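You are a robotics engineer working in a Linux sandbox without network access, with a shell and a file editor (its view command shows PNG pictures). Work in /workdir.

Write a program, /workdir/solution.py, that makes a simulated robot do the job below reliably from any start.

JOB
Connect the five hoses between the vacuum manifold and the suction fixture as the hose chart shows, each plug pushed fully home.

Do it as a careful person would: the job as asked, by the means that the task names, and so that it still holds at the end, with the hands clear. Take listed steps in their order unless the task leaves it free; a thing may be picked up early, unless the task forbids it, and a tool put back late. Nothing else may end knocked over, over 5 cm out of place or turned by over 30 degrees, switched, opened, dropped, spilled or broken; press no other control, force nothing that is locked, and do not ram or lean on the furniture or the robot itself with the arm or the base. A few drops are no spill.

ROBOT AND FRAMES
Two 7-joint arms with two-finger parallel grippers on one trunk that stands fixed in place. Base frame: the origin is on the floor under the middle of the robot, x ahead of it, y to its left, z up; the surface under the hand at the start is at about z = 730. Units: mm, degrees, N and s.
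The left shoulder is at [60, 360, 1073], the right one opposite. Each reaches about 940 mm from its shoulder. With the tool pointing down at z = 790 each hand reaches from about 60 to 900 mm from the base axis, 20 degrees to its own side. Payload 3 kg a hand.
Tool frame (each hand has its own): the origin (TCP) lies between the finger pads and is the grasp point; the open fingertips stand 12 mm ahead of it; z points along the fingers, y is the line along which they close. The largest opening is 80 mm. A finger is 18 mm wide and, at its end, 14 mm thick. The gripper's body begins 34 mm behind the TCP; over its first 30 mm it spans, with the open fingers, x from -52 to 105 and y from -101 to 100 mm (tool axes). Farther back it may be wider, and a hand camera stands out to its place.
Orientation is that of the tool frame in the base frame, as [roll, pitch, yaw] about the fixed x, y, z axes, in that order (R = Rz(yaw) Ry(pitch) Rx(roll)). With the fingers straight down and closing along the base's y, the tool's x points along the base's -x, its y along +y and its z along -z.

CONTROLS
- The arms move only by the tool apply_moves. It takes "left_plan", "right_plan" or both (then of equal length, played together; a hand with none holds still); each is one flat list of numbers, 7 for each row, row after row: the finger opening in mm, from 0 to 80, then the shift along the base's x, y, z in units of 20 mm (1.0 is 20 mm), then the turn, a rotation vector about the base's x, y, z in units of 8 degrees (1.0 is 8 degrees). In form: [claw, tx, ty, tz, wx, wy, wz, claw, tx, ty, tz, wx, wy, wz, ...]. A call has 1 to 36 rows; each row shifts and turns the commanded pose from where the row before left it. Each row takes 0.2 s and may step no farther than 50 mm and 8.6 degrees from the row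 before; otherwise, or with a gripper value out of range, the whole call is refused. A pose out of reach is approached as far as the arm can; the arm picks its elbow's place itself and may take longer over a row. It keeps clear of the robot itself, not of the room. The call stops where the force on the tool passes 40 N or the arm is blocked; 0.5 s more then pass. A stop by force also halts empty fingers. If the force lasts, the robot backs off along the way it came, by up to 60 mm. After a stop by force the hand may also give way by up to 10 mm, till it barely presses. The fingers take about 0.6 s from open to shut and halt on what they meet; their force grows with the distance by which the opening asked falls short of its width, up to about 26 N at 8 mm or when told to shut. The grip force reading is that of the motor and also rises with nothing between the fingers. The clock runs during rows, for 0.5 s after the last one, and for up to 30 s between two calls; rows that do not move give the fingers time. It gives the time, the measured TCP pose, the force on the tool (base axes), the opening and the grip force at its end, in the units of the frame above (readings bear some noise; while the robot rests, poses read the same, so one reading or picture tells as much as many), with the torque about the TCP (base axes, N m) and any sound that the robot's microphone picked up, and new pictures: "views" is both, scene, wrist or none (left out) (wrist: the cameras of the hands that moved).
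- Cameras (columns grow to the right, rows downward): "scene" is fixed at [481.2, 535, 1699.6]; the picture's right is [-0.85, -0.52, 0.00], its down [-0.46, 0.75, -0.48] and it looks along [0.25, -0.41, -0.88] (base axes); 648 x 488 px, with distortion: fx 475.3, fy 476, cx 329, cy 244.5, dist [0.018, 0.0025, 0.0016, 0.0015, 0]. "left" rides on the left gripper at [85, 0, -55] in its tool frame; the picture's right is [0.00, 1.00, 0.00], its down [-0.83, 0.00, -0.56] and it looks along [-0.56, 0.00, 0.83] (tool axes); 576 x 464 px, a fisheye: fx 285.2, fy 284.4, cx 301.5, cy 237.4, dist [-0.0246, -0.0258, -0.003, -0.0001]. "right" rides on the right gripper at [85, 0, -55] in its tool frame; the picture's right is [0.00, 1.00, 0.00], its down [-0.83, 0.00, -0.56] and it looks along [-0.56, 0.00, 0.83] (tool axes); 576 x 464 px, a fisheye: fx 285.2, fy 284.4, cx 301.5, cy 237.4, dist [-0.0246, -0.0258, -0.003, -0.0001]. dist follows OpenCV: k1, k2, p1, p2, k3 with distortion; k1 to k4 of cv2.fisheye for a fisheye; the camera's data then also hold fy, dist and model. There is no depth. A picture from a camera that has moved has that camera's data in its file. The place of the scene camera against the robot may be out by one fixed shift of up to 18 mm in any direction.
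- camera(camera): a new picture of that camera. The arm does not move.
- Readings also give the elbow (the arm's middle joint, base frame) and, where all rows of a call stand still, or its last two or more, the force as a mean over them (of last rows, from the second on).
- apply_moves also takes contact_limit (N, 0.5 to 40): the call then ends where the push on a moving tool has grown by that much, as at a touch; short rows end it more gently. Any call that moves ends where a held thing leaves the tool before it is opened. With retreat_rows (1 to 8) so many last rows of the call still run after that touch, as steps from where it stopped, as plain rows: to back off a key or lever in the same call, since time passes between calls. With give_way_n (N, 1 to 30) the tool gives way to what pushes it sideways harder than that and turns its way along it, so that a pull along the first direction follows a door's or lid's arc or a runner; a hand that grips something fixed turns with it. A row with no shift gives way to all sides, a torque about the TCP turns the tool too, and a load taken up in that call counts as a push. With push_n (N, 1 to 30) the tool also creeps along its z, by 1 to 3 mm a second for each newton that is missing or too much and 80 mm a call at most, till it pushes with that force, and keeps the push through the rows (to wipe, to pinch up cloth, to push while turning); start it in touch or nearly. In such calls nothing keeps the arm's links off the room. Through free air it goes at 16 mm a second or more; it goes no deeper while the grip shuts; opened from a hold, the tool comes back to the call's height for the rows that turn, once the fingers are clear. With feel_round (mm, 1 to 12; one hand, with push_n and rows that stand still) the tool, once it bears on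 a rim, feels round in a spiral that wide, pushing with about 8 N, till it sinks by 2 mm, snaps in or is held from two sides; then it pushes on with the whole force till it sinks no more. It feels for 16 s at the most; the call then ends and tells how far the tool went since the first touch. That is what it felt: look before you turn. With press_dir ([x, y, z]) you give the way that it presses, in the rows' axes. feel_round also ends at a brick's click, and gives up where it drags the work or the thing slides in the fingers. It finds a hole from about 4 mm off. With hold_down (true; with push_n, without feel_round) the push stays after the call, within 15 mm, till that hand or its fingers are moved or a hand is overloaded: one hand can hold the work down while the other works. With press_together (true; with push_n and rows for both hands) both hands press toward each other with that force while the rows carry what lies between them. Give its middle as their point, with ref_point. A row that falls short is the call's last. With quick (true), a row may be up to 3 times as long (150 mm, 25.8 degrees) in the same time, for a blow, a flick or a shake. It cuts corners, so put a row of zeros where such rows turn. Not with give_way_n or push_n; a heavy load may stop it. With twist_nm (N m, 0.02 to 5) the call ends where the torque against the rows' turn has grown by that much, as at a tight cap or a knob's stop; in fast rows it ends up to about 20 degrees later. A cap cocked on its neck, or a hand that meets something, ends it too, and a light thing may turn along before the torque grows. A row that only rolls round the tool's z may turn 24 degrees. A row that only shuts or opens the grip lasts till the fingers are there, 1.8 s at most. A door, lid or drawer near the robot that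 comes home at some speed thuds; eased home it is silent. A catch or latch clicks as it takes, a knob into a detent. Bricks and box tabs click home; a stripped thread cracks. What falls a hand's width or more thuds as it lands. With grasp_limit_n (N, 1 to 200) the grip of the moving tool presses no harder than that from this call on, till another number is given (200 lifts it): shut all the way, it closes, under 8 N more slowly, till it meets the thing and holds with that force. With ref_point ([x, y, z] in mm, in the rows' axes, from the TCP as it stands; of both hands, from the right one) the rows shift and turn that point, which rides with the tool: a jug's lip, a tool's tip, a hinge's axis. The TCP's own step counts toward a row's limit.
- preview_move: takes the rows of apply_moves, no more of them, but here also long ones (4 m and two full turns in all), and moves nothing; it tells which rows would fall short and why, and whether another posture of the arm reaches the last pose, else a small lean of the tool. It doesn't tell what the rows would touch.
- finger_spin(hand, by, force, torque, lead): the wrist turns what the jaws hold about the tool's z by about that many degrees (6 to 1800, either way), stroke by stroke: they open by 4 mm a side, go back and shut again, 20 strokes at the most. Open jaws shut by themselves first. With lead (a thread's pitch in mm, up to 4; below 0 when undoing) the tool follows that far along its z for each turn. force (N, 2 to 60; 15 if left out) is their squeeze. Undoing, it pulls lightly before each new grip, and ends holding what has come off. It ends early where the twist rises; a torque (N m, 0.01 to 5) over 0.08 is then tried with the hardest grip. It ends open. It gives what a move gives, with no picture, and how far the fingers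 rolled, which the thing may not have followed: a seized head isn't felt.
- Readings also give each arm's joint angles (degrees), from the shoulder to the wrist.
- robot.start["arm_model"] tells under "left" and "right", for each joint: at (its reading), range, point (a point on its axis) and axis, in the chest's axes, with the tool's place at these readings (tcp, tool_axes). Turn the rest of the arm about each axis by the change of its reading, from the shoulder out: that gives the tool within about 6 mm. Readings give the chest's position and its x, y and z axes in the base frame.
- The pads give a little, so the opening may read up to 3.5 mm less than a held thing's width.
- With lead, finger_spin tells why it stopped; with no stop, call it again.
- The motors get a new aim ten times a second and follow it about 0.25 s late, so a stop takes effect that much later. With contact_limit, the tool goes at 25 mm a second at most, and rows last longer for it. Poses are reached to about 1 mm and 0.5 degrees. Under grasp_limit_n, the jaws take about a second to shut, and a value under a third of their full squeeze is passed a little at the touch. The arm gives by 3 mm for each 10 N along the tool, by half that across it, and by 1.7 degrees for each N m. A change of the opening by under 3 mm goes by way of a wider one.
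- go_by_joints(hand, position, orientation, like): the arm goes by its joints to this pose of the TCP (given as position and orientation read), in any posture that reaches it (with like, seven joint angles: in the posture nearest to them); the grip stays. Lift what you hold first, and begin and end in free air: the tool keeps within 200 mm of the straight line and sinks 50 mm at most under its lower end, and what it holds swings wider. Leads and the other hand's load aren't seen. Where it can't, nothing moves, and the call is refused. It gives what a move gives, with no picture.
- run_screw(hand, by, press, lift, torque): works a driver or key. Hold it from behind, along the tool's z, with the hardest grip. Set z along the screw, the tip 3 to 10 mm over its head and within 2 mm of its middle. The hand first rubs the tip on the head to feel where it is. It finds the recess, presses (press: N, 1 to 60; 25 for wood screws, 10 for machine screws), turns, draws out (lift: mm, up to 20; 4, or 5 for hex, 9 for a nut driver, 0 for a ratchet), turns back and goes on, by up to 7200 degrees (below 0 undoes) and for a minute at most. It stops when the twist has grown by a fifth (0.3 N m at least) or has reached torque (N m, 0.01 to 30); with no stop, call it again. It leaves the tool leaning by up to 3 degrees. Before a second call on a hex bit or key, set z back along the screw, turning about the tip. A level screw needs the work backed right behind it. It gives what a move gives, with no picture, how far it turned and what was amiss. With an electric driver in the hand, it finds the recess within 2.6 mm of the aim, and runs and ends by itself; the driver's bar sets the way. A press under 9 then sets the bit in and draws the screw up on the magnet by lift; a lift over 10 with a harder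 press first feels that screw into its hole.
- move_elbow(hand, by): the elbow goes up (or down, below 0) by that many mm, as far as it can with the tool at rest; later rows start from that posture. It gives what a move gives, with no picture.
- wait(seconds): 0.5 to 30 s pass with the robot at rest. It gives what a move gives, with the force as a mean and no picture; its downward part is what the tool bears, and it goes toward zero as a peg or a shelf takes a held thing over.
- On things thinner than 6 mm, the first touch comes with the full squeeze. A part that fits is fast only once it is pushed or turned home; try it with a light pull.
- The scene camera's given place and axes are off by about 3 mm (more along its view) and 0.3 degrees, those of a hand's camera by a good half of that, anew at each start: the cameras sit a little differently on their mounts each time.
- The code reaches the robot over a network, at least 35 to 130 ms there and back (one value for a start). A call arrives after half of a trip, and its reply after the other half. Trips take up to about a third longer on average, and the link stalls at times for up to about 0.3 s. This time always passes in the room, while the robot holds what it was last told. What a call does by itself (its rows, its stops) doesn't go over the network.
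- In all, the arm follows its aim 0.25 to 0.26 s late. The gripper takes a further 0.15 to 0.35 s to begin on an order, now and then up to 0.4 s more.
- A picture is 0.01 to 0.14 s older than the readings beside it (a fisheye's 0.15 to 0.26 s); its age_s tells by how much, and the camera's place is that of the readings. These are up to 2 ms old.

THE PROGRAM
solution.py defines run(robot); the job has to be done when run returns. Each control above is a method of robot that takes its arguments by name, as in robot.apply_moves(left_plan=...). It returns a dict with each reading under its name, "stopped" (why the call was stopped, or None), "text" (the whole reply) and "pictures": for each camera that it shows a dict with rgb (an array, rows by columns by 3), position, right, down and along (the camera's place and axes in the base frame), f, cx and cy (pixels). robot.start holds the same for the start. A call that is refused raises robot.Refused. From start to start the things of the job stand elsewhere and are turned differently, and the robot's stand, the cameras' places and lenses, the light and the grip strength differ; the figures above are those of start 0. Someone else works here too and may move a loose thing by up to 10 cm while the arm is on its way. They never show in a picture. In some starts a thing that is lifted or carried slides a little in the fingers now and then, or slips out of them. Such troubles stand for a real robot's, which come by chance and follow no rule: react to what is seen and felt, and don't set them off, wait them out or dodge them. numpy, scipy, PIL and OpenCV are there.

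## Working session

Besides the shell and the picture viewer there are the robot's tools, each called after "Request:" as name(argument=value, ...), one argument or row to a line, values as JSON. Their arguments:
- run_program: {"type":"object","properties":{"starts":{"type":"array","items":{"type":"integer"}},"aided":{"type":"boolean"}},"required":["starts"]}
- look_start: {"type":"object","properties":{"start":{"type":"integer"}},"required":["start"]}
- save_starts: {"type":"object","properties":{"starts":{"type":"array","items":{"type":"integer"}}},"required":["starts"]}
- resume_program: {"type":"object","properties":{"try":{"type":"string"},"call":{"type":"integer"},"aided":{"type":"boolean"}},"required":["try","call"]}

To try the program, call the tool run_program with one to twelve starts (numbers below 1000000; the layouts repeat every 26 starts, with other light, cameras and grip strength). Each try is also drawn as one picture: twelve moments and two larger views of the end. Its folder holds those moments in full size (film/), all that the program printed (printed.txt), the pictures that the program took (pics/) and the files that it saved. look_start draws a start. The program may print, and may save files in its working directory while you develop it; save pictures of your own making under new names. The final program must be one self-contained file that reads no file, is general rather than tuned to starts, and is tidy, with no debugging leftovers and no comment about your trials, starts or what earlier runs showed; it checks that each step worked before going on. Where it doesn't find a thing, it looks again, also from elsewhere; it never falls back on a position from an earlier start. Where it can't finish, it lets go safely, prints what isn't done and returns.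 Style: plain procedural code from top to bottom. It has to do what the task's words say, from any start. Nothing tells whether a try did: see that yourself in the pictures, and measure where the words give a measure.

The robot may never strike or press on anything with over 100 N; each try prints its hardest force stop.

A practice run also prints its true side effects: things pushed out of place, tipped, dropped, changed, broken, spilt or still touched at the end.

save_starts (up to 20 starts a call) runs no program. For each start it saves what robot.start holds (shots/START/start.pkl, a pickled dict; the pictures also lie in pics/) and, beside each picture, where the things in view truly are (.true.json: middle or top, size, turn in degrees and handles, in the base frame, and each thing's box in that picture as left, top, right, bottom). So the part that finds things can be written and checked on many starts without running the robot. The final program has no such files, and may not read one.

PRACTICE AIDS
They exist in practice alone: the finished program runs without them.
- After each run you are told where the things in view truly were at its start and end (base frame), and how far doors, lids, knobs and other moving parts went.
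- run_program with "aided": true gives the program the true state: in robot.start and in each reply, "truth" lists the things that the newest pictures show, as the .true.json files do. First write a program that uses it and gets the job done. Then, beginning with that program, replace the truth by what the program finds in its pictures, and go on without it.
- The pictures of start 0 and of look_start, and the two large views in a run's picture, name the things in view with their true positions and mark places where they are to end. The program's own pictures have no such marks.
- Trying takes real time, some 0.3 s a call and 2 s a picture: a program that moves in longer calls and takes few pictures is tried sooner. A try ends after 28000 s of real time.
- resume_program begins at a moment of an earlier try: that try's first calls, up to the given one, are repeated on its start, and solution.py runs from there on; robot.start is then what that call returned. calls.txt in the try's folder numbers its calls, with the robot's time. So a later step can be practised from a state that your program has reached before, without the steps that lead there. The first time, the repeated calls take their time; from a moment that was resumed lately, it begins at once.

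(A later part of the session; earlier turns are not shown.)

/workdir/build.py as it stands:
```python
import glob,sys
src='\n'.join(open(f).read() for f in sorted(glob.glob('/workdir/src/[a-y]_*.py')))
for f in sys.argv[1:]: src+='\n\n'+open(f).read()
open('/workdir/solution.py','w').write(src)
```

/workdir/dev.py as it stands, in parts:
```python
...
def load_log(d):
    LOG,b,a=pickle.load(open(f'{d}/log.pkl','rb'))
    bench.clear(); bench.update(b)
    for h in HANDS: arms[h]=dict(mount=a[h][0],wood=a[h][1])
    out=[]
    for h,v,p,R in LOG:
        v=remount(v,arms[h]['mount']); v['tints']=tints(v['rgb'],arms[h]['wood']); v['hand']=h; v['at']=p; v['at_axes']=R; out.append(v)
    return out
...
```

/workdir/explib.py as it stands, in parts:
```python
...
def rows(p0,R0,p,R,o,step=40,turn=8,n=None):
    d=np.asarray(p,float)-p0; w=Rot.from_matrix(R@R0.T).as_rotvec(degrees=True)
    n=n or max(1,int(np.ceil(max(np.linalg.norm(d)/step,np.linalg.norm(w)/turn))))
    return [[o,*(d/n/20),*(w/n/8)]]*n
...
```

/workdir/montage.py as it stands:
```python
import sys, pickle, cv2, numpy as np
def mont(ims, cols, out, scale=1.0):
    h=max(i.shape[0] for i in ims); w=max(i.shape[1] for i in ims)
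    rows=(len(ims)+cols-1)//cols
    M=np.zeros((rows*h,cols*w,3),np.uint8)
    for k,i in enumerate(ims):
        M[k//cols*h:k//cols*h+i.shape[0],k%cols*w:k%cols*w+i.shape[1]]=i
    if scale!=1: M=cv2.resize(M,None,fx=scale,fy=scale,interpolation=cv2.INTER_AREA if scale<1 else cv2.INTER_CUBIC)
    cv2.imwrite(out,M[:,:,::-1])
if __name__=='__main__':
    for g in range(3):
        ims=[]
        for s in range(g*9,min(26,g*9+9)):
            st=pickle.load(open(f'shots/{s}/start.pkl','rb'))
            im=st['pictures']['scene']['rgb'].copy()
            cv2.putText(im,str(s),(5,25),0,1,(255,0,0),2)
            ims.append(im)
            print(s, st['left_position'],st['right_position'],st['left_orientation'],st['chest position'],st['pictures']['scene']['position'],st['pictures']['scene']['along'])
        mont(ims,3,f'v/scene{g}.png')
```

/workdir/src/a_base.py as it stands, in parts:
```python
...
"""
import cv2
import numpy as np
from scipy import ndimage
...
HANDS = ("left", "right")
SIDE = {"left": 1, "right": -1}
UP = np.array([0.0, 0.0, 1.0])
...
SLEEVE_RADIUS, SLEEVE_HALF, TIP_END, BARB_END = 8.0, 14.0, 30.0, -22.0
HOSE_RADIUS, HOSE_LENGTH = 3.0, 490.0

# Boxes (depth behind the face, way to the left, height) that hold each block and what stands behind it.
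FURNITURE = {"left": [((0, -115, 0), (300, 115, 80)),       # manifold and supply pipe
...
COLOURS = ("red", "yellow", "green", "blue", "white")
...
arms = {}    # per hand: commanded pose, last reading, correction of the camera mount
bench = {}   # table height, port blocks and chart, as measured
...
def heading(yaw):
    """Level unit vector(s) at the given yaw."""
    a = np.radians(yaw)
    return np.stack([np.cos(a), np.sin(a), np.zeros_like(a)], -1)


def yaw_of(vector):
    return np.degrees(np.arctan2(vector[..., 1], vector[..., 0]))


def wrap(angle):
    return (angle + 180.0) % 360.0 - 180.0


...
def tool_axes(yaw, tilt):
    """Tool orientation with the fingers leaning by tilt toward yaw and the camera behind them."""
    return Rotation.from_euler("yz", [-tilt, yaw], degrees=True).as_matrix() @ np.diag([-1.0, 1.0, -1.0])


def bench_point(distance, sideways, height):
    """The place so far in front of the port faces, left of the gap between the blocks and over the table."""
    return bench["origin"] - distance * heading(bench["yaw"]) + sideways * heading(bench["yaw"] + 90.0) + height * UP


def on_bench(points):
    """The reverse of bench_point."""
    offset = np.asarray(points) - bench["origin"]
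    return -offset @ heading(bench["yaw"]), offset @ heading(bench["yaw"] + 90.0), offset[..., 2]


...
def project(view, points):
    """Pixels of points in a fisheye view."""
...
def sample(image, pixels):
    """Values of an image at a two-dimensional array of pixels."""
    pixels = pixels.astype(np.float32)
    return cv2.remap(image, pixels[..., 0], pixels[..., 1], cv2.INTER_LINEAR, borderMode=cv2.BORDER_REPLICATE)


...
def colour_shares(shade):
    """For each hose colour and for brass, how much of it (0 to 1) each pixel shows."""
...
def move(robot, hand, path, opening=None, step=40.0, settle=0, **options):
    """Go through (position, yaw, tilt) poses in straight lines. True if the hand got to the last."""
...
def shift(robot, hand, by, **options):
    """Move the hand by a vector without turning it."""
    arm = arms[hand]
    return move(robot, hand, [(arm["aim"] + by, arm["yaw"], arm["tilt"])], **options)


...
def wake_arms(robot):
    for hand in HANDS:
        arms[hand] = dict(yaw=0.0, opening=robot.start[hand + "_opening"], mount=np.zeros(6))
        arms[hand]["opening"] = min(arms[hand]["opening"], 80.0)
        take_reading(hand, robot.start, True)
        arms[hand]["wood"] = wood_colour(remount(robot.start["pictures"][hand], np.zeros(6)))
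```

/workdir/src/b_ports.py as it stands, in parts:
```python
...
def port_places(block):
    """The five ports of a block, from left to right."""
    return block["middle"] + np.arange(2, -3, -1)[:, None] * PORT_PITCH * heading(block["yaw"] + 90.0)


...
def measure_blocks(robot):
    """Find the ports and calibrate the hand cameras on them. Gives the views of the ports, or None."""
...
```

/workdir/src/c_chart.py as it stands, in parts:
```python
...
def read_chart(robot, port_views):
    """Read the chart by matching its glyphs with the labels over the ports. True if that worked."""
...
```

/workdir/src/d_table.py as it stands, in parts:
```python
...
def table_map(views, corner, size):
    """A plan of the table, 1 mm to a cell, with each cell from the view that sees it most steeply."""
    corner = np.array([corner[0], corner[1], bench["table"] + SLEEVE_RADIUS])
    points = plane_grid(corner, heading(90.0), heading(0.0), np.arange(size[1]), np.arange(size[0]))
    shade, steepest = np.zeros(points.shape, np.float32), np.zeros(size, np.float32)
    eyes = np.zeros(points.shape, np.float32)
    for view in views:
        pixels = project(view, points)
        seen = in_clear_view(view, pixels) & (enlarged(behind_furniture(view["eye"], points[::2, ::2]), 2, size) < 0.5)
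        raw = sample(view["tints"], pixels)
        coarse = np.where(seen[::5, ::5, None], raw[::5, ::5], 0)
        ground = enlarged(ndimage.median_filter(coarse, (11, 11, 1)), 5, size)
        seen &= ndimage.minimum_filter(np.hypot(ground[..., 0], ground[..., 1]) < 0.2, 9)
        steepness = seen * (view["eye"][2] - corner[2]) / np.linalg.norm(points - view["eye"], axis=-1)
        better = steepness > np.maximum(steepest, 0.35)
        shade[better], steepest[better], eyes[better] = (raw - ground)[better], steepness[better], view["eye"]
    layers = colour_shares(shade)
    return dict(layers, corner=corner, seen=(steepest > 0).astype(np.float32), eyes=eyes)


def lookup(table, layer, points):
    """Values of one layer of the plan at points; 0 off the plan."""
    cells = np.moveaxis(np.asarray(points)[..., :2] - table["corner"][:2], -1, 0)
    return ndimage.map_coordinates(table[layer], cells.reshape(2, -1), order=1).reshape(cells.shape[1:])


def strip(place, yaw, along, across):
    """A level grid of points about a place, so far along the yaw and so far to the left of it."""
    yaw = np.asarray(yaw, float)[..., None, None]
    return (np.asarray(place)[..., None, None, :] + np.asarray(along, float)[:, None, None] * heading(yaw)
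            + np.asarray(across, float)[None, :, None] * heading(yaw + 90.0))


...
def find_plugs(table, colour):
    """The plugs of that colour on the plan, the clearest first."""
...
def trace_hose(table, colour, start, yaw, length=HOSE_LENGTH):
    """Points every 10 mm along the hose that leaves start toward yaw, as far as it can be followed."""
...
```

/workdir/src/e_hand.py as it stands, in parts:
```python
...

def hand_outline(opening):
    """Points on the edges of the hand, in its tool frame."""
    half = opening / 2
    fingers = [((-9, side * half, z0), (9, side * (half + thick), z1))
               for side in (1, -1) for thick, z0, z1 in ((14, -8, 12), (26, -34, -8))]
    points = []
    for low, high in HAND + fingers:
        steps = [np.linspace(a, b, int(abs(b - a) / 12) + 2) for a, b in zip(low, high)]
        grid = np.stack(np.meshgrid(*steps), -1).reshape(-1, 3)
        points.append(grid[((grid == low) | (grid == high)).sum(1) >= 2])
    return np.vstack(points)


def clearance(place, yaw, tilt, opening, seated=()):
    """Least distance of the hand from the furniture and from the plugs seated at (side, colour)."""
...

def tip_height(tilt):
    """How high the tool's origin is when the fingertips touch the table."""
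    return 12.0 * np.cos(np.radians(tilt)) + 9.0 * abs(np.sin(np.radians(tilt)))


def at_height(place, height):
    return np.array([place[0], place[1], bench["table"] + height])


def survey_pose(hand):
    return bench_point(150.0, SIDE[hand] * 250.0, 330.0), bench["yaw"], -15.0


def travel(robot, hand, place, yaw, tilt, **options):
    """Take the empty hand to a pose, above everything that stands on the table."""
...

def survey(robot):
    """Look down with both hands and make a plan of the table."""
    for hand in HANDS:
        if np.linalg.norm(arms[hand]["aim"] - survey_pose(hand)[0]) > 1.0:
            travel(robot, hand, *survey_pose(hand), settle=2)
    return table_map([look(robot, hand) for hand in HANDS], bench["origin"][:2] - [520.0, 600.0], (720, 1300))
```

View /workdir/v/a.png

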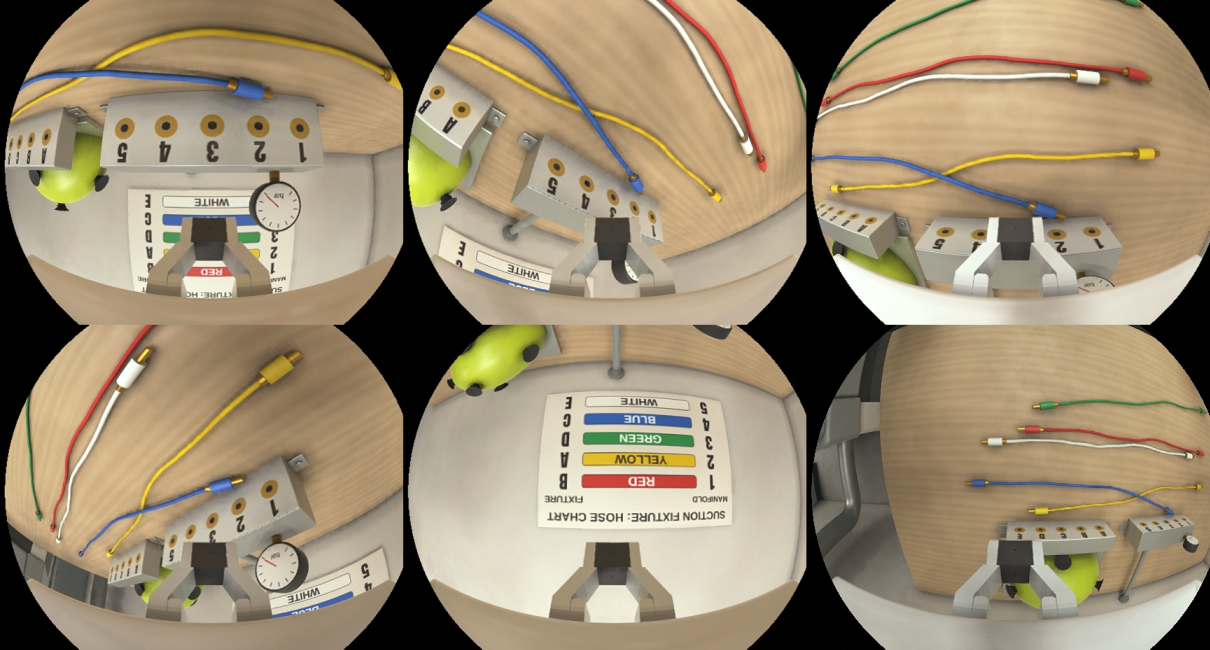

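```bash
cd /workdir && python3 - <<'E'
s=open('src/d_table.py').read()
s=s.replace('''    return dict(layers, corner=corner, seen=(steepest > 0).astype(np.float32), eyes=eyes)
''','''    return dict(layers, corner=corner, seen=(steepest > 0).astype(np.float32), eyes=eyes,
                anything=np.max(list(layers.values()), 0))
''')
s+='''

def longest_piece(table, colour):
    """The hose of that colour, followed from its longest visible piece; None if there is none."""
    labels, _ = ndimage.label(table[colour] > 0.5)
    spans = [np.hypot(rows.stop - rows.start, columns.stop - columns.start) for rows, columns in ndimage.find_objects(labels)]
    if max(spans, default=0) < 70:
        return None
    cells = np.argwhere(labels == 1 + np.argmax(spans))
    seed = table["corner"] + [*cells[len(cells) // 2], 0]
    yaws = np.arange(0.0, 180.0, 10.0)
    yaw = yaws[lookup(table, colour, strip(seed, yaws, np.arange(-20, 21, 4), [0])).sum((1, 2)).argmax()]
    return np.vstack([trace_hose(table, colour, seed, yaw)[:0:-1], trace_hose(table, colour, seed, yaw + 180.0)])


def port_of(side, colour):
    return port_places(bench[side])[bench["chart"][side][colour]]


def loose_ends(table, colour, seated):
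    """The ends of a hose that are not seated: each with its side, its plug (None if unseen) and the hose from it on."""
    sides = [side for side in HANDS if (side, colour) not in seated]
    ends = [dict(colour=colour, plug=plug, place=plug["place"],
                 path=trace_hose(table, colour, plug["place"] + BARB_END * heading(plug["yaw"]), plug["yaw"] + 180.0))
            for plug in (find_plugs(table, colour) if sides else [])]
    ends = [end for end in ends if len(end["path"]) > 3][:len(sides)]
    if len(ends) < len(sides):
        path = ends[0]["path"] if ends else longest_piece(table, colour)
        if path is None:
            return []
        paths = [path[::-1]] if ends else [path, path[::-1]]
        if len(sides) == 1:
            port = port_of(HANDS[1 - HANDS.index(sides[0])], colour)
            paths = [max(paths, key=lambda path: np.linalg.norm(path[0] - port))]
        ends += [dict(colour=colour, plug=None, place=path[0], path=path) for path in paths]
    ends.sort(key=lambda end: -on_bench(end["place"])[1])
    return [dict(end, side=side) for end, side in zip(ends, sides)]


def seat_gap(view, side, colour):
    """How far the sleeve of a plug in its port stands off the face, or None if no plug is seen there."""
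    port, yaw = port_of(side, colour), bench[side]["yaw"]
    distances = np.arange(18.0, 56.0, 0.5)
    points = strip(port, yaw + 180.0, distances, np.arange(-16.0, 16.1, 0.5))
    pixels = project(view, points)
    ground = np.median(sample(view["tints"], project(view, strip(port, yaw + 180.0, np.arange(40, 110, 3), np.arange(-35, 36, 3)))), (0, 1))
    sight = (port - view["eye"]) / (view["eye"] - port)[2]
    widths = 0.5 * colour_shares(sample(view["tints"], pixels) - ground)[colour].sum(1) / np.hypot(1, sight @ heading(yaw + 90.0))
    wide = widths > 12.5
    if not wide.any() or wide[-1]:
        return None
    shoulder = distances[np.nonzero(wide)[0][-1]] - 0.6 * SLEEVE_RADIUS * abs(sight @ heading(yaw))
    return shoulder - 2 * SLEEVE_HALF
'''
open('src/d_table.py','w').write(s)
s=open('src/e_hand.py').read()
s=s.replace('''def hand_outline(opening):''','''@lru_cache
def hand_outline(opening):''')
s=s.replace('''def tip_height(tilt):''','''def within_reach(hand, place, yaw, tilt):
    """The yaw, taken the way round that the wrist allows, at which the hand gets to that pose; else None."""
    wrist = place - 210.0 * tool_axes(yaw, tilt)[:, 2] - [60.0, SIDE[hand] * 360.0, 0.0]
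    yaw = wrap(yaw + SIDE[hand] * 20.0) - SIDE[hand] * 20.0
    if 230.0 < np.hypot(*wrist[:2]) < 785.0 and -175.0 < SIDE[hand] * yaw < 140.0 + SIDE[hand] * yaw_of(wrist):
        return yaw
    return None


def tip_height(tilt):''')
s=s.replace('''def survey_pose(hand):
    return bench_point(150.0, SIDE[hand] * 250.0, 330.0), bench["yaw"], -15.0
''','''def survey_pose(hand, variant=0):
    distance, sideways, height = ((150, 250, 330), (110, 170, 300), (190, 330, 360))[variant % 3]
    return bench_point(distance, SIDE[hand] * sideways, height), bench["yaw"], -15.0
''')
a=s.index('def survey(robot)')
s=s[:a]+'''def make_room(robot, hand, places):
    """Draw the other hand aside if this one is to work at these places."""
    other = HANDS[1 - HANDS.index(hand)]
    needed = max(SIDE[other] * on_bench(place)[1] for place in places) + 310.0
    if needed > SIDE[other] * on_bench(arms[other]["aim"])[1]:
        travel(robot, other, bench_point(200.0, SIDE[other] * min(needed, 520.0), 360.0), bench["yaw"], -15.0)


def survey(robot, variant=0):
    """Look down with both hands. Gives their views and a plan of the table."""
    for hand in sorted(HANDS, key=lambda hand: arms[hand]["aim"][2]):
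        if np.linalg.norm(arms[hand]["aim"] - survey_pose(hand, variant)[0]) > 1.0:
            travel(robot, hand, *survey_pose(hand, variant), settle=2)
    views = {hand: look(robot, hand) for hand in HANDS}
    return views, table_map(views.values(), bench["origin"][:2] - [520.0, 600.0], (720, 1300))
'''
open('src/e_hand.py','w').write(s)
s=open('src/a_base.py').read()
s=s.replace('import cv2\n','from functools import lru_cache\n\nimport cv2\n',1)
s=s.replace('''# Boxes (depth''','''# A plug is carried with the fingers leaning toward its tip, holding it a little behind the sleeve's middle.
GRIP_TILT, GRIP_BEHIND, GRIP_OPENING = 18.0, 5.0, 24.0

# Boxes (depth''')
open('src/a_base.py','w').write(s)
E
cat > src/f_plan.py <<'E'

# ---------------------------------------------------------------- choosing grips

def crowded(table, place, yaw, along, inner, outer):
    """Whether anything lies to the left or right of a place, between these distances."""
    across = np.arange(inner, outer + 0.1, 1.5)
    points = strip(place, yaw, np.arange(along[0], along[1] + 0.1, 2.0), np.r_[across, -across])
    return (lookup(table, "anything", points) > 0.45).sum((-1, -2)) > 2


def plug_grip(table, plug, hand, seated):
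    """The grip with which this hand can take the plug to a port, or None."""
    place = at_height(plug["place"] - GRIP_BEHIND * heading(plug["yaw"]), tip_height(GRIP_TILT))
    yaw = within_reach(hand, place, plug["yaw"], GRIP_TILT)
    if (yaw is None or clearance(place, yaw, GRIP_TILT, GRIP_OPENING, seated) < 4.0
            or crowded(table, plug["place"], yaw, (-14, 12), 13.0, GRIP_OPENING / 2 + 15.5)
            or crowded(table, plug["place"], yaw, (12, TIP_END), 10.0, 13.0) and crowded(table, plug["place"], yaw, (18, TIP_END), 8.0, 11.0)):
        return None
    return dict(hand=hand, place=place, yaw=yaw, tilt=GRIP_TILT, opening=GRIP_OPENING, width=2 * SLEEVE_RADIUS, plug=plug)


def upright_grips(place, yaw, opening, seated):
    """The hands and yaws with which upright fingers can straddle a line, the roomiest first."""
    grips = []
    for turned in (yaw, yaw + 180.0):
        room = clearance(place, turned, 0.0, opening, seated)
        for hand in HANDS:
            reached = within_reach(hand, place, turned, 0.0)
            if room > 4.0 and reached is not None:
                cost = 0.2 * abs(reached) - SIDE[hand] * np.clip(place[1], -100, 100) - min(room, 15.0)
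                grips.append((cost, dict(hand=hand, place=place, yaw=reached, tilt=0.0, opening=opening)))
    return [grip for _, grip in sorted(grips, key=lambda pair: pair[0])]


def sleeve_grips(table, plug, seated):
    """Grips on the top of a sleeve, with the fingertips just above the hoses that lie beside it."""
    beside = strip(plug["place"], plug["yaw"], np.arange(-12, 13, 3), np.r_[-28:-12:2, 14:29:2])
    over = strip(plug["place"], plug["yaw"], np.arange(-10, 11, 2), np.arange(-4, 5, 2))
    thick = ndimage.uniform_filter(table["anything"], 13)
    if lookup(table, plug["colour"], over).mean() < 0.8 or lookup(dict(table, thick=thick), "thick", beside).max() > 0.85:
        return []
    height = 7.0 * crowded(table, plug["place"], plug["yaw"], (-12, 12), 13.0, 29.0)
    grips = (upright_grips(at_height(plug["place"], tip_height(0) + height), plug["yaw"], 26.0, seated)
             or upright_grips(at_height(plug["place"], tip_height(0) + 7.0), plug["yaw"], 26.0, seated))
    return [dict(grip, width=2 * SLEEVE_RADIUS, plug=plug, length=0.0) for grip in grips]


def hose_grips(table, end, seated):
    """Grips on the hose at the nearest place to its end where there is room for the hand."""
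    path = end["path"]
    ports = [port_of(side, colour) for side, colour in seated if colour == end["colour"]]
    for i in range(2, len(path) - 2):
        yaw = yaw_of(path[i - 2] - path[i + 2])
        place = at_height(path[i - 1:i + 2].mean(0), tip_height(0))
        if (lookup(table, end["colour"], strip(place, yaw, [-8, 0, 8], [0])).min() < 0.5
                or any(np.linalg.norm(place - port) < 170 for port in ports)
                or crowded(table, place, yaw, (-12, 12), 9.0, 26.0)):
            continue
        for askew in (0.0, 15.0, -15.0):
            grips = upright_grips(place, yaw + askew, 22.0, seated)
            if grips:
                return [dict(grip, width=2 * HOSE_RADIUS, plug=None, colour=end["colour"], length=10.0 * i - BARB_END) for grip in grips]
    return []


def carrying_hand(side, colour):
    """The hand that takes a plug to this port: that of its side, unless the port is too far for it."""
    place = port_of(side, colour) - (SLEEVE_HALF + GRIP_BEHIND) * heading(bench[side]["yaw"])
    if within_reach(side, place, bench[side]["yaw"], GRIP_TILT) is None:
        return HANDS[1 - HANDS.index(side)]
    return side


def hemmed_in(end):
    """Whether the blocks leave the hand no room at this end of a hose."""
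    if end["plug"] is None:
        return on_bench(end["place"])[0] < 110.0
    return clearance(at_height(end["place"], tip_height(0)), end["plug"]["yaw"], 0.0, 26.0) < 4.0


def swung_aside(table, end, grip, seated):
    """Where to set the hand down so that the plug lies free, by swinging the hose's end about its middle."""
    plug, path = end["plug"], end["path"]
    pivot = path[min(len(path) - 1, 22)]
    others = dict(table, anything=np.max([table[colour] for colour in COLOURS if colour != end["colour"]] + [1 - table["seen"]], 0))
    others["anything"][ndimage.binary_dilation(table[end["colour"]] > 0.4, iterations=3)] = 0
    cv2.circle(others["anything"], tuple(int(v) for v in (plug["place"] + 20 * heading(plug["yaw"]) - table["corner"])[1::-1]), 14, 0, -1)
    ports = [port_of(side, colour) for side, colour in seated if colour == end["colour"]]
    hand = carrying_hand(end["side"], end["colour"])
    options = []
    for swing in np.arange(-75.0, 75.1, 3.0):
        for pull in (0.0, 25.0, 50.0, 80.0, 120.0, 160.0):
            bearing, radius = yaw_of(plug["place"] - pivot) + swing, np.linalg.norm(plug["place"] - pivot)
            place = pivot + (radius * (1 - 0.12 * np.radians(swing) ** 2) + pull) * heading(bearing)
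            yaw = plug["yaw"] + 1.3 * swing
            distance = np.linalg.norm(place - plug["place"])
            if distance > 20 and all(np.linalg.norm(place - port) < 430 for port in ports):
                margin = sum(not crowded(others, place, yaw, (-20 - m / 2, 30 + m / 2), 0.0, 28.0 + m) for m in (0, 6, 12, 20))
                options.append((distance - 45.0 * margin + 300.0 * (margin == 0), place, yaw))
    for _, place, yaw in sorted(options, key=lambda option: option[0]):
        distance, sideways, _ = on_bench(place)
        turn = yaw - plug["yaw"]
        goal = at_height(place + Rotation.from_euler("z", turn, degrees=True).apply(grip["place"] - plug["place"]), 0.0)
        goal[2] = grip["place"][2]
        reached = within_reach(grip["hand"], goal, grip["yaw"] + turn, 0.0)
        if (distance > (170.0 if abs(sideways) < 310 else 60.0) and distance < 430.0
                and reached is not None and abs(reached - grip["yaw"] - turn) < 1.0
                and all(within_reach(hand, place, yaw + error, GRIP_TILT) is not None for error in (-15.0, 15.0))
                and clearance(goal, reached, 0.0, 30.0, seated) > 8.0):
            return goal, reached
    return None


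def drawn_out(end, grip):
    """Where to set the hand down so that the hose's end comes away from the blocks."""
    unseen = max(0.0, HOSE_LENGTH - 10.0 * len(end["path"])) if end["plug"] is None else 0.0
    way = max(190.0 - on_bench(end["place"])[0] + unseen, 60.0) + LAG * grip["length"]
    for distance in np.arange(min(on_bench(grip["place"])[0] + way, 420.0), on_bench(grip["place"])[0] + 40.0, -20.0):
        goal = at_height(bench_point(distance, on_bench(grip["place"])[1], 0.0), tip_height(0))
        if within_reach(grip["hand"], goal, grip["yaw"], 0.0) is not None:
            return goal, grip["yaw"]
    return None


def plan_shift(table, end, seated):
    """A grip and a goal for it that bring this end of a hose to a better place, or None."""
    for grips in (sleeve_grips(table, end["plug"], seated) if end["plug"] else [], hose_grips(table, end, seated)):
        for grip in grips:
            near = end["plug"] is not None and grip["length"] < 130.0
            goal = near and swung_aside(table, end, grip, seated) or drawn_out(end, grip)
            if goal:
                return grip, goal
    return None
E
cat > src/g_act.py <<'E'

# ---------------------------------------------------------------- handling

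def close_look(robot, grip):
    """Bring the open hand over the grip's place and make a plan of the table round it."""
    hand = grip["hand"]
    if not travel(robot, hand, at_height(grip["place"], 95.0), grip["yaw"], grip["tilt"], opening=grip["opening"], settle=3):
        return None
    return table_map([look(robot, hand)], grip["place"][:2] - 110.0, (220, 220))


def same_plug(table, plug):
    """The plug on a newer plan, if it still lies about where it did."""
    for found in find_plugs(table, plug["colour"]):
        if np.linalg.norm(found["place"] - plug["place"]) < 20 and abs(wrap(found["yaw"] - plug["yaw"])) < 25:
            return found
    return None


def let_go(robot, hand, opening=28.0):
    """Open the fingers and rise straight up."""
    set_opening(robot, hand, opening)
    shift(robot, hand, max(bench["table"] + 150.0 - arms[hand]["aim"][2], 0.0) * UP)


def take(robot, grip):
    """Lower the fingers round the thing and shut them. True if they hold something of its width."""
    hand, place, pose = grip["hand"], grip["place"], (grip["yaw"], grip["tilt"])
    arm = arms[hand]
    move(robot, hand, [(place + 22.0 * UP, *pose)], step=25.0, settle=2)
    error = np.clip(arm["aim"] - arm["at"], -2.0, 2.0)
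    on_table = place[2] < bench["table"] + tip_height(grip["tilt"]) + 1.0
    move(robot, hand, [(place + error - 4.0 * on_table * UP, *pose)], step=5.0, contact_limit=4.0)
    if arm["at"][2] < place[2] + 2.5 and -3.5 < set_opening(robot, hand, 0.0) - grip["width"] < 1.5:
        return True
    let_go(robot, hand, grip["opening"])
    return False


def carry(robot, hand, goal, yaw, height):
    """Lift the held thing and take it over the goal, turning only at a distance from the blocks."""
    arm = arms[hand]

    def away(place):
        distance, sideways, _ = on_bench(place)
        return bench_point(max(distance, 130.0), sideways, height)

    path = [(at_height(arm["aim"], height), arm["yaw"], arm["tilt"]), (away(arm["aim"]), arm["yaw"], arm["tilt"]),
            (away(goal), yaw, arm["tilt"]), (at_height(goal, height), yaw, arm["tilt"])]
    return move(robot, hand, path, step=25.0)


def set_down(robot, hand, level):
    """Lower the hand to that level, or till it touches, and let go."""
    arm = arms[hand]
    shift(robot, hand, min(level + 22.0 - arm["aim"][2], 0.0) * UP, step=20.0)
    shift(robot, hand, (level + 1.0 - arm["aim"][2]) * UP, step=5.0, contact_limit=4.0)
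    let_go(robot, hand)


def shift_hose(robot, grip, goal, yaw):
    """Take a hose by the grip and lay it down at the goal. True if that worked."""
    hand = grip["hand"]
    make_room(robot, hand, [grip["place"], goal])
    table = close_look(robot, grip)
    if table is None:
        return False
    if grip["plug"]:
        plug = same_plug(table, grip["plug"])
        if plug is None:
            return False
        aside = plug["place"] - grip["plug"]["place"]
    else:
        across = np.arange(-12.0, 12.1, 1.0)
        ridge = lookup(table, grip["colour"], strip(grip["place"], grip["yaw"], np.arange(-6, 7, 2), across)).mean(0)
        if ridge.max() < 0.5:
            return False
        aside = heading(grip["yaw"] + 90.0) * (ridge @ across) / ridge.sum()
    grip = dict(grip, place=grip["place"] + aside)
    if clearance(grip["place"], grip["yaw"], 0.0, grip["opening"]) < 2.0 or not take(robot, grip):
        return False
    carried = carry(robot, hand, goal, yaw, 65.0 + LIFT * min(grip["length"], 250.0))
    set_down(robot, hand, grip["place"][2])
    return carried


def push_home(robot, hand, side, colour, tip):
    """Push the held plug, whose tip is at that point of the tool frame, into its port. True if it went home."""
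    arm, yaw = arms[hand], bench[side]["yaw"]
    ahead = heading(yaw)
    touch = port_of(side, colour) - tool_axes(yaw, GRIP_TILT) @ tip
    for radius in (4.0, 7.0):
        if not move(robot, hand, [(touch - 12.0 * ahead, yaw, GRIP_TILT)], step=15.0, settle=3):
            return False
        error = np.clip(arm["aim"] - arm["at"], -2.5, 2.5)
        move(robot, hand, [(touch - 4.0 * ahead + error, yaw, GRIP_TILT)], step=8.0, settle=1)
        reply = robot.apply_moves(**{hand + "_plan": [0.0] * 35}, push_n=15.0, feel_round=radius, press_dir=[float(v) for v in ahead])
        take_reading(hand, reply, True)
        depth = (arm["at"] - touch) @ ahead
        if "snap" in str(reply.get("heard", "")) and depth > TIP_END - SLEEVE_HALF - 4.0:
            return True
        shift(robot, hand, -(depth + 12.0) * ahead, step=8.0)
    return False


def connect(robot, grip, side, seated):
    """Take a plug from the table and seat it in its port. True if it went home."""
    hand, colour = grip["hand"], grip["plug"]["colour"]
    arm, port = arms[hand], port_of(side, colour)
    make_room(robot, hand, [grip["place"], port])
    table = close_look(robot, grip)
    plug = table and same_plug(table, grip["plug"])
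    grip = plug and plug_grip(table, plug, hand, seated)
    if not grip or not take(robot, grip):
        return False
    tip = arm["at_axes"].T @ (plug["place"] + TIP_END * heading(plug["yaw"]) - arm["at"]) * [1.0, 0.0, 1.0]
    before = port - (TIP_END + GRIP_BEHIND + 12.0) * heading(bench[side]["yaw"])
    if carry(robot, hand, before, bench[side]["yaw"], 75.0) and push_home(robot, hand, side, colour, tip):
        let_go(robot, hand, 26.0)
        return True
    if arm["reply"][hand + "_opening"] > HOSE_RADIUS:
        carry(robot, hand, grip["place"], grip["yaw"], 75.0)
        set_down(robot, hand, grip["place"][2])
    else:
        let_go(robot, hand)
    return False
E
cat > src/h_main.py <<'E'

# ---------------------------------------------------------------- the job

def work_on_next_end(robot, table, seated, tries, last):
    """Connect or shift the most urgent loose end. Gives its (side, colour), or None if none can be gripped."""
    ends = [end for colour in COLOURS for end in loose_ends(table, colour, seated)]
    for end in ends:
        key = end["key"] = (end["side"], end["colour"])
        end["grip"] = end["plug"] and plug_grip(table, end["plug"], carrying_hand(*key), seated)
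        distance = on_bench(end["place"])[0]
        if hemmed_in(end) and not end["grip"]:
            end["cost"] = -600.0 - distance + 120.0 * max(tries.get(key, 0) - 2, 0) ** 2
        elif end["grip"]:
            end["cost"] = distance - 250.0 * (key == last) + 60.0 * tries.get(key, 0)
        else:
            end["cost"] = distance + (70.0 if end["plug"] else 400.0) + 90.0 * tries.get(key, 0)
    for end in sorted(ends, key=lambda end: end["cost"]):
        if end["grip"]:
            if connect(robot, end["grip"], end["side"], seated):
                seated.add(end["key"])
        else:
            plan = plan_shift(table, end, seated)
            if plan is None:
                continue
            shift_hose(robot, plan[0], *plan[1])
        tries[end["key"]] = tries.get(end["key"], 0) + 1
        return end["key"]
    return None


def run(robot):
    wake_arms(robot)
    port_views = measure_blocks(robot)
    if port_views is None or not read_chart(robot, port_views):
        print("Not done: no hose is connected, since the ports or the chart could not be read.")
        return
    wanted = {(side, colour) for side in HANDS for colour in COLOURS}
    seated, tries, last, variant = set(), {}, None, 0
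    for _ in range(MAX_STEPS):
        views, table = survey(robot, variant)
        if seated == wanted:
            break
        last = work_on_next_end(robot, table, seated, tries, last)
        if last is None:
            variant += 1
            if variant > 4:
                break
    for side, colour in sorted(wanted - seated):
        print(f"Not done: the {colour} hose is not connected to the {'manifold' if side == 'left' else 'fixture'}.")
E
cat > dbg.py <<'E'
import pickle as _pk, time as _tm
MAX_STEPS=24
LAG=0.3
LIFT=0.3
_LOG=[]; _N=[0]; _OUT=[]
def _p(*a):
    _OUT.append(' '.join(str(x) for x in a)); open('trace.txt','w').write('\n'.join(_OUT)+'\n')
def _r(v): return np.round(np.asarray(v,float),1).tolist()
def _b(p): return _r(on_bench(p))
_look=look
def look(robot,hand):
    v=_look(robot,hand); _LOG.append((hand,{k:x for k,x in v.items() if k!='tints'},arms[hand]['at'],arms[hand]['at_axes'])); return v
_tr=take_reading
def take_reading(hand,reply,resume):
    _tr(hand,reply,resume)
    if resume and reply.get('t'): _p('   .',hand,'t',reply['t'],_b(arms[hand]['at']) if 'origin' in bench else '',reply['stopped'] and reply['stopped'][:150],'|',{k:str(v)[:150] for k,v in reply.items() if 'heard' in k or 'went' in k or 'short' in k},'F',reply[hand+'_force'],'o',reply[hand+'_opening'])
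_sv=survey
def survey(robot,variant=0):
    views,table=_sv(robot,variant); _N[0]+=1
    _p('SURVEY',_N[0],'view',len(_LOG)-2,'t',arms['left']['reply']['t'],arms['right']['reply']['t'],'gaps',{s[0]+c[0]:round(float(g),1) for s in HANDS for c in COLOURS for g in [seat_gap(views[s],s,c)] if g is not None})
    return views,table
_cn=connect
def connect(robot,grip,side,seated):
    _p(' connect',grip['plug']['colour'],side,grip['hand'],_b(grip['place']),_r(grip['yaw']),'view',len(_LOG)); r=_cn(robot,grip,side,seated); _p(' ->',r); return r
_sh=shift_hose
def shift_hose(robot,grip,goal,yaw):
    _p(' shift',grip.get('colour') or grip['plug']['colour'],grip['hand'],'len',grip['length'],_b(grip['place']),_r(grip['yaw']),'to',_b(goal),_r(yaw),'view',len(_LOG)); r=_sh(robot,grip,goal,yaw); _p(' ->',r); return r
_tk=take
def take(robot,grip):
    r=_tk(robot,grip); a=arms[grip['hand']]; _p('   take',r,'err',_r(a['at']-grip['place']),'o',a['reply'][grip['hand']+'_opening'],a['reply'][grip['hand']+'_grasp_force']); return r
_so=set_opening
def set_opening(robot,hand,o):
    r=_so(robot,hand,o)
    if o==0: _p('   shut',r)
    return r
_run=run
def run(robot):
    try: _run(robot)
    finally:
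        _pk.dump((_LOG,bench,{h:(arms[h]['mount'],arms[h]['wood']) for h in HANDS}),open('log.pkl','wb'))
E
cat > t3.py <<'E'
exec(open('dev.py').read())
LAG=0.3
import time
np.set_printoptions(precision=0,suppress=True)
for s in (0,2,7,8,10,13,20,21):
    V=load_log(f'runs/006_start{s}')
    bench['chart']={'left': {'red': 0, 'yellow': 1, 'green': 2, 'blue': 3, 'white': 4}, 'right': {'red': 1, 'yellow': 0, 'green': 3, 'blue': 2, 'white': 4}}
    t=time.time()
    T=table_map(V[11:13],bench['origin'][:2]-[520,600],(720,1300))
    ends=[e for c in COLOURS for e in loose_ends(T,c,set())]
    print(s,round(time.time()-t,1))
    for e in ends:
        t=time.time()
        g=e['plug'] and plug_grip(T,e['plug'],carrying_hand(e['side'],e['colour']),set())
        if not g:
            p=plan_shift(T,e,set())
            print('  ',e['colour'],e['side'],np.array(on_bench(e['place']))[:2],e['plug'] and round(e['plug']['yaw']),hemmed_in(e),p and (p[0]['hand'],p[0]['length'],np.array(on_bench(p[0]['place'])),round(p[0]['yaw']),np.array(on_bench(p[1][0]))[:2],round(p[1][1])),round(time.time()-t,1))
E
python3 t3.py
```

```text
0 5.0
   red right [ 277. -138.] -100 False ('right', 0.0, array([ 277., -138.,   19.]), 80, array([ 211., -160.]), 99) 0.3
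   blue left [ 69. 225.] 91 True ('left', 192.0, array([69., 33., 12.]), 72, array([248.,  33.]), 72) 0.1
   blue right [  49. -305.] -89 False ('right', 0.0, array([  49., -305.,   19.]), -89, array([ 138., -341.]), -113) 0.3
   white left [171. 192.] 102 False ('left', 0.0, array([171., 192.,  19.]), -78, array([186., 352.]), -82) 0.3
   white right [  74. -330.] -83 False ('left', 362.0, array([136.,  25.,  12.]), -81, array([361.,  25.]), -81) 0.1
2 4.3
   red right [-15.  31.] None True ('left', 232.0, array([165., 131.,  12.]), -45, array([420., 131.]), -45) 0.0
   yellow right [  17. -203.] -97 True ('left', 482.0, array([ 61., 272.,  12.]), -60, array([378., 272.]), -60) 0.1
   green left [ 79. 167.] 51 True ('left', 142.0, array([166.,  55.,  12.]), 50, array([319.,  55.]), 50) 0.0
   blue left [ 80. 223.] 85 True ('left', 192.0, array([89., 31., 12.]), 75, array([257.,  31.]), 75) 0.0
   blue right [  45. -305.] -89 False ('right', 0.0, array([  45., -305.,   12.]), -89, array([  71., -331.]), -97) 0.3
7 3.5
   red right [ 207. -221.] -89 False ('right', 0.0, array([ 207., -221.,   19.]), -89, array([ 247., -338.]), -97) 0.3
   yellow right [  31. -197.] -89 True ('left', 182.0, array([ 49., -16.,  12.]), -85, array([262., -16.]), -85) 0.1
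   blue left [ 17. 189.] 67 True ('left', 212.0, array([ 83., -12.,  12.]), -85, array([319., -12.]), -85) 0.0
   white left [187. 236.] 90 False ('left', 0.0, array([187., 236.,  19.]), -90, array([261., 222.]), -67) 0.3
8 4.4
   red right [  48. -139.] -85 True ('left', 422.0, array([ 73., 281.,  12.]), -74, array([342., 281.]), -74) 0.0
   blue left [ 43. 195.] 91 True None 0.1
   blue right [  19. -336.] -89 True ('right', 0.0, array([  19., -336.,   12.]), 91, array([  60., -359.]), 79) 0.3
10 3.5
   red right [ 278. -185.] -111 False ('right', 0.0, array([ 278., -185.,   19.]), 69, array([ 203., -190.]), 93) 0.5
   yellow right [ 107. -194.] -87 False ('right', 0.0, array([ 107., -194.,   19.]), -87, array([ 100., -314.]), -87) 0.3
   green left [225. 230.] 94 False ('left', 0.0, array([225., 230.,  19.]), -86, array([279., 248.]), -71) 0.3
   blue left [ 19. 339.] 90 True ('left', 0.0, array([ 19., 339.,  12.]), -90, array([ 73., 361.]), -75) 0.4
   blue right [ 124. -172.] -118 False ('left', 192.0, array([41.,  1., 12.]), -91, array([165.,   1.]), -91) 0.0
   white left [100. 205.] 91 True ('left', 212.0, array([84., -6., 12.]), 90, array([237.,  -6.]), 90) 0.1
   white right [  16. -318.] -84 True ('left', 312.0, array([ 82., -15.,  12.]), -73, array([350., -15.]), -73) 0.1
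13 3.6
   red right [ 335. -113.] -110 False ('left', 0.0, array([ 335., -113.,   19.]), 70, array([ 247., -146.]), 97) 0.3
   yellow right [ 103. -152.] -75 True None 0.0
   blue left [176. 294.] 93 False ('left', 0.0, array([176., 294.,  19.]), -87, array([ 92., 339.]), -110) 0.3
   blue right [  39. -213.] -60 True ('left', 392.0, array([163., 153.,  12.]), -81, array([420., 153.]), -81) 0.0
   white left [ 99. 189.] 89 True ('left', 142.0, array([105.,  48.,  12.]), 71, array([239.,  48.]), 71) 0.0
20 3.8
   yellow left [  9. 370.] 85 True ('left', 0.0, array([  9., 370.,  12.]), -95, array([ 63., 392.]), -79) 0.3
   yellow right [  36. -160.] -95 True ('left', 492.0, array([ 12., 329.,  12.]), -94, array([314., 329.]), -94) 0.1
   blue left [ 61. 277.] 90 True ('left', 262.0, array([65., 16., 12.]), 84, array([272.,  16.]), 84) 0.1
   blue right [  65. -254.] -91 True ('left', 252.0, array([62., -3., 12.]), -84, array([263.,  -3.]), -84) 0.0
   white left [292. 283.] 112 False ('left', 0.0, array([292., 283.,  19.]), -68, array([262., 318.]), -80) 0.3
21 3.5
   yellow right [  25. -169.] -90 True ('left', 482.0, array([ 37., 310.,  12.]), 91, array([346., 310.]), 91) 0.1
   blue left [ 59. 249.] 89 True ('left', 222.0, array([72., 27., 12.]), 76, array([269.,  27.]), 76) 0.0
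   blue right [  70. -282.] -93 True ('right', 252.0, array([ 64., -31.,  12.]), -68, array([260., -31.]), -68) 0.1
```

```bash
cd /workdir && sed -i 's/170.0 if abs(sideways) < 310 else 60.0/170.0 if abs(sideways) < 310 else 120.0/' src/f_plan.py && python3 build.py dbg.py && python3 -c "import ast;ast.parse(open('solution.py').read())"
```

```text
(no output)
```

Request:
run_program(
  starts=[0,2,7,21],
)

```text
start 0: the program ran to its end; ended at 895 s after 399 calls; force stops 4, the hardest at 40 N; side effects: none; picture: runs/008_start0/film.png
truly, at the start (base frame, mm): red hose middle [548.0, 139.0, 735.0]; red hose plug middle [542.0, 408.0, 738.0], turned 2.0 degrees; red hose plug middle [527.0, -127.0, 738.0], turned 169.0 degrees; yellow hose middle [702.0, 111.0, 734.0]; yellow hose plug middle [720.0, 379.0, 738.0], turned -1.0 degrees; yellow hose plug middle [663.0, -155.0, 738.0], turned 166.0 degrees; green hose middle [564.0, 37.0, 736.0]; green hose plug middle [652.0, 287.0, 738.0], turned -32.0 degrees; green hose plug middle [524.0, -227.0, 738.0], turned 171.0 degrees; blue hose middle [746.0, -25.0, 734.0]; blue hose plug middle [737.0, 244.0, 738.0], turned 17.0 degrees; blue hose plug middle [755.0, -294.0, 738.0], turned 14.0 degrees; white hose middle [689.0, -52.0, 735.0]; white hose plug middle [634.0, 211.0, 738.0], turned -169.0 degrees; white hose plug middle [731.0, -317.0, 738.0], turned 8.0 degrees
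truly, at the end (base frame, mm): red hose middle [687.0, 83.0, 758.0]; red hose plug middle [796.0, 260.0, 770.0], turned 95.0 degrees; red hose plug middle [796.0, -95.0, 770.0], turned 91.0 degrees; yellow hose middle [669.0, 74.0, 750.0]; yellow hose plug middle [796.0, 215.0, 770.0], turned 76.0 degrees; yellow hose plug middle [796.0, -50.0, 770.0], turned -95.0 degrees; green hose middle [684.0, -7.0, 754.0]; green hose plug middle [796.0, 170.0, 770.0], turned -89.0 degrees; green hose plug middle [796.0, -185.0, 770.0], turned -91.0 degrees; blue hose middle [678.0, -14.0, 757.0]; blue hose plug middle [796.0, 125.0, 770.0], turned -90.0 degrees; blue hose plug middle [796.0, -140.0, 770.0], turned -89.0 degrees; white hose middle [677.0, -66.0, 750.0]; white hose plug middle [796.0, 80.0, 770.0], turned -89.0 degrees; white hose plug middle [795.0, -230.0, 770.0], turned -95.0 degrees

start 2: the program ran to its end; ended at 669 s after 314 calls; force stops 1, the hardest at 40 N; side effects: red hose a on the floor; yellow hose a on the floor; yellow hose b on the floor; picture: runs/008_start2/film.png
truly, at the start (base frame, mm): red hose middle [645.0, 231.0, 741.0]; red hose plug middle [454.0, 412.0, 738.0], turned 35.0 degrees; red hose plug middle [885.0, 145.0, 738.0], turned -88.0 degrees; yellow hose middle [731.0, 176.0, 734.0]; yellow hose plug middle [682.0, 439.0, 738.0], turned 32.0 degrees; yellow hose plug middle [737.0, -92.0, 738.0], turned 3.0 degrees; green hose middle [564.0, 51.0, 735.0]; green hose plug middle [676.0, 287.0, 746.0], turned -32.0 degrees; green hose plug middle [545.0, -210.0, 738.0], turned -172.0 degrees; blue hose middle [686.0, 74.0, 734.0]; blue hose plug middle [677.0, 342.0, 738.0], turned 20.0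 degrees; blue hose plug middle [710.0, -193.0, 738.0], turned 7.0 degrees; white hose middle [622.0, 158.0, 734.0]; white hose plug middle [625.0, 427.0, 738.0], turned 5.0 degrees; white hose plug middle [617.0, -111.0, 738.0], turned 168.0 degrees
truly, at the end (base frame, mm): green hose middle [637.0, 89.0, 748.0]; green hose plug middle [746.0, 270.0, 770.0], turned -88.0 degrees; green hose plug middle [746.0, -85.0, 770.0], turned -91.0 degrees; blue hose middle [627.0, 73.0, 744.0]; blue hose plug middle [746.0, 225.0, 770.0], turned -91.0 degrees; blue hose plug middle [702.0, -158.0, 738.0], turned -151.0 degrees; white hose middle [629.0, 36.0, 750.0]; white hose plug middle [744.0, 180.0, 770.0], turned 89.0 degrees; white hose plug middle [746.0, -130.0, 770.0], turned -90.0 degrees
Not done: the red hose is not connected to the manifold.
Not done: the yellow hose is not connected to the manifold.
Not done: the blue hose is not connected to the fixture.
Not done: the red hose is not connected to the fixture.
Not done: the yellow hose is not connected to the fixture.

start 7: the program ran to its end; ended at 714 s after 367 calls; force stops 4, the hardest at 40 N; side effects: none; picture: runs/008_start7/film.png
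truly, at the start (base frame, mm): red hose middle [503.0, 159.0, 734.0]; red hose plug middle [505.0, 428.0, 738.0], turned 20.0 degrees; red hose plug middle [500.0, -110.0, 738.0], turned 11.0 degrees; yellow hose middle [642.0, 181.0, 734.0]; yellow hose plug middle [613.0, 447.0, 738.0], turned 149.0 degrees; yellow hose plug middle [676.0, -86.0, 738.0], turned 5.0 degrees; green hose middle [406.0, 184.0, 734.0]; green hose plug middle [360.0, 449.0, 738.0], turned 14.0 degrees; green hose plug middle [451.0, -81.0, 738.0], turned 179.0 degrees; blue hose middle [630.0, 47.0, 737.0]; blue hose plug middle [691.0, 307.0, 738.0], turned -23.0 degrees; blue hose plug middle [612.0, -221.0, 738.0], turned -178.0 degrees; white hose middle [523.0, 86.0, 734.0]; white hose plug middle [521.0, 355.0, 738.0], turned 5.0 degrees; white hose plug middle [525.0, -183.0, 738.0], turned 169.0 degrees
truly, at the end (base frame, mm): red hose middle [569.0, 174.0, 745.0]; red hose plug middle [696.0, 360.0, 770.0], turned 83.0 degrees; red hose plug middle [618.0, -60.0, 770.0], turned 91.0 degrees; yellow hose middle [578.0, 187.0, 755.0]; yellow hose plug middle [696.0, 315.0, 770.0], turned 90.0 degrees; yellow hose plug middle [696.0, 50.0, 770.0], turned 90.0 degrees; green hose middle [589.0, 99.0, 759.0]; green hose plug middle [696.0, 270.0, 770.0], turned -77.0 degrees; green hose plug middle [696.0, -85.0, 770.0], turned -94.0 degrees; blue hose middle [579.0, 86.0, 752.0]; blue hose plug middle [696.0, 225.0, 770.0], turned 89.0 degrees; blue hose plug middle [696.0, -40.0, 770.0], turned 93.0 degrees; white hose middle [577.0, 32.0, 749.0]; white hose plug middle [696.0, 180.0, 770.0], turned -86.0 degrees; white hose plug middle [696.0, -130.0, 770.0], turned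 -98.0 degrees
Not done: the red hose is not connected to the fixture.

start 21: the program ran to its end; ended at 560 s after 267 calls; force stops 1, the hardest at 40 N; side effects: none; picture: runs/008_start21/film.png
truly, at the start (base frame, mm): red hose middle [606.0, 22.0, 734.0]; red hose plug middle [606.0, 291.0, 738.0], turned 20.0 degrees; red hose plug middle [606.0, -247.0, 738.0], turned 8.0 degrees; yellow hose middle [774.0, 111.0, 734.0]; yellow hose plug middle [768.0, 380.0, 738.0], turned 11.0 degrees; yellow hose plug middle [780.0, -158.0, 738.0], turned 66.0 degrees; green hose middle [484.0, 47.0, 734.0]; green hose plug middle [489.0, 315.0, 738.0], turned 3.0 degrees; green hose plug middle [478.0, -222.0, 738.0], turned 168.0 degrees; blue hose middle [742.0, -1.0, 734.0]; blue hose plug middle [747.0, 268.0, 738.0], turned 13.0 degrees; blue hose plug middle [736.0, -270.0, 738.0], turned 10.0 degrees; white hose middle [663.0, -14.0, 734.0]; white hose plug middle [666.0, 255.0, 738.0], turned 4.0 degrees; white hose plug middle [660.0, -283.0, 738.0], turned 169.0 degrees
truly, at the end (base frame, mm): red hose middle [689.0, 81.0, 748.0]; red hose plug middle [796.0, 260.0, 770.0], turned 74.0 degrees; red hose plug middle [796.0, -95.0, 770.0], turned -93.0 degrees; yellow hose middle [668.0, 81.0, 756.0]; yellow hose plug middle [796.0, 215.0, 770.0], turned 90.0 degrees; yellow hose plug middle [796.0, -50.0, 770.0], turned 90.0 degrees; green hose middle [687.0, -8.0, 748.0]; green hose plug middle [796.0, 170.0, 770.0], turned -87.0 degrees; green hose plug middle [795.0, -185.0, 770.0], turned -90.0 degrees; blue hose middle [668.0, -8.0, 749.0]; blue hose plug middle [796.0, 125.0, 770.0], turned -89.0 degrees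; blue hose plug middle [796.0, -140.0, 770.0], turned -91.0 degrees; white hose middle [677.0, -79.0, 754.0]; white hose plug middle [796.0, 80.0, 770.0], turned -90.0 degrees; white hose plug middle [795.0, -230.0, 770.0], turned 108.0 degrees
```

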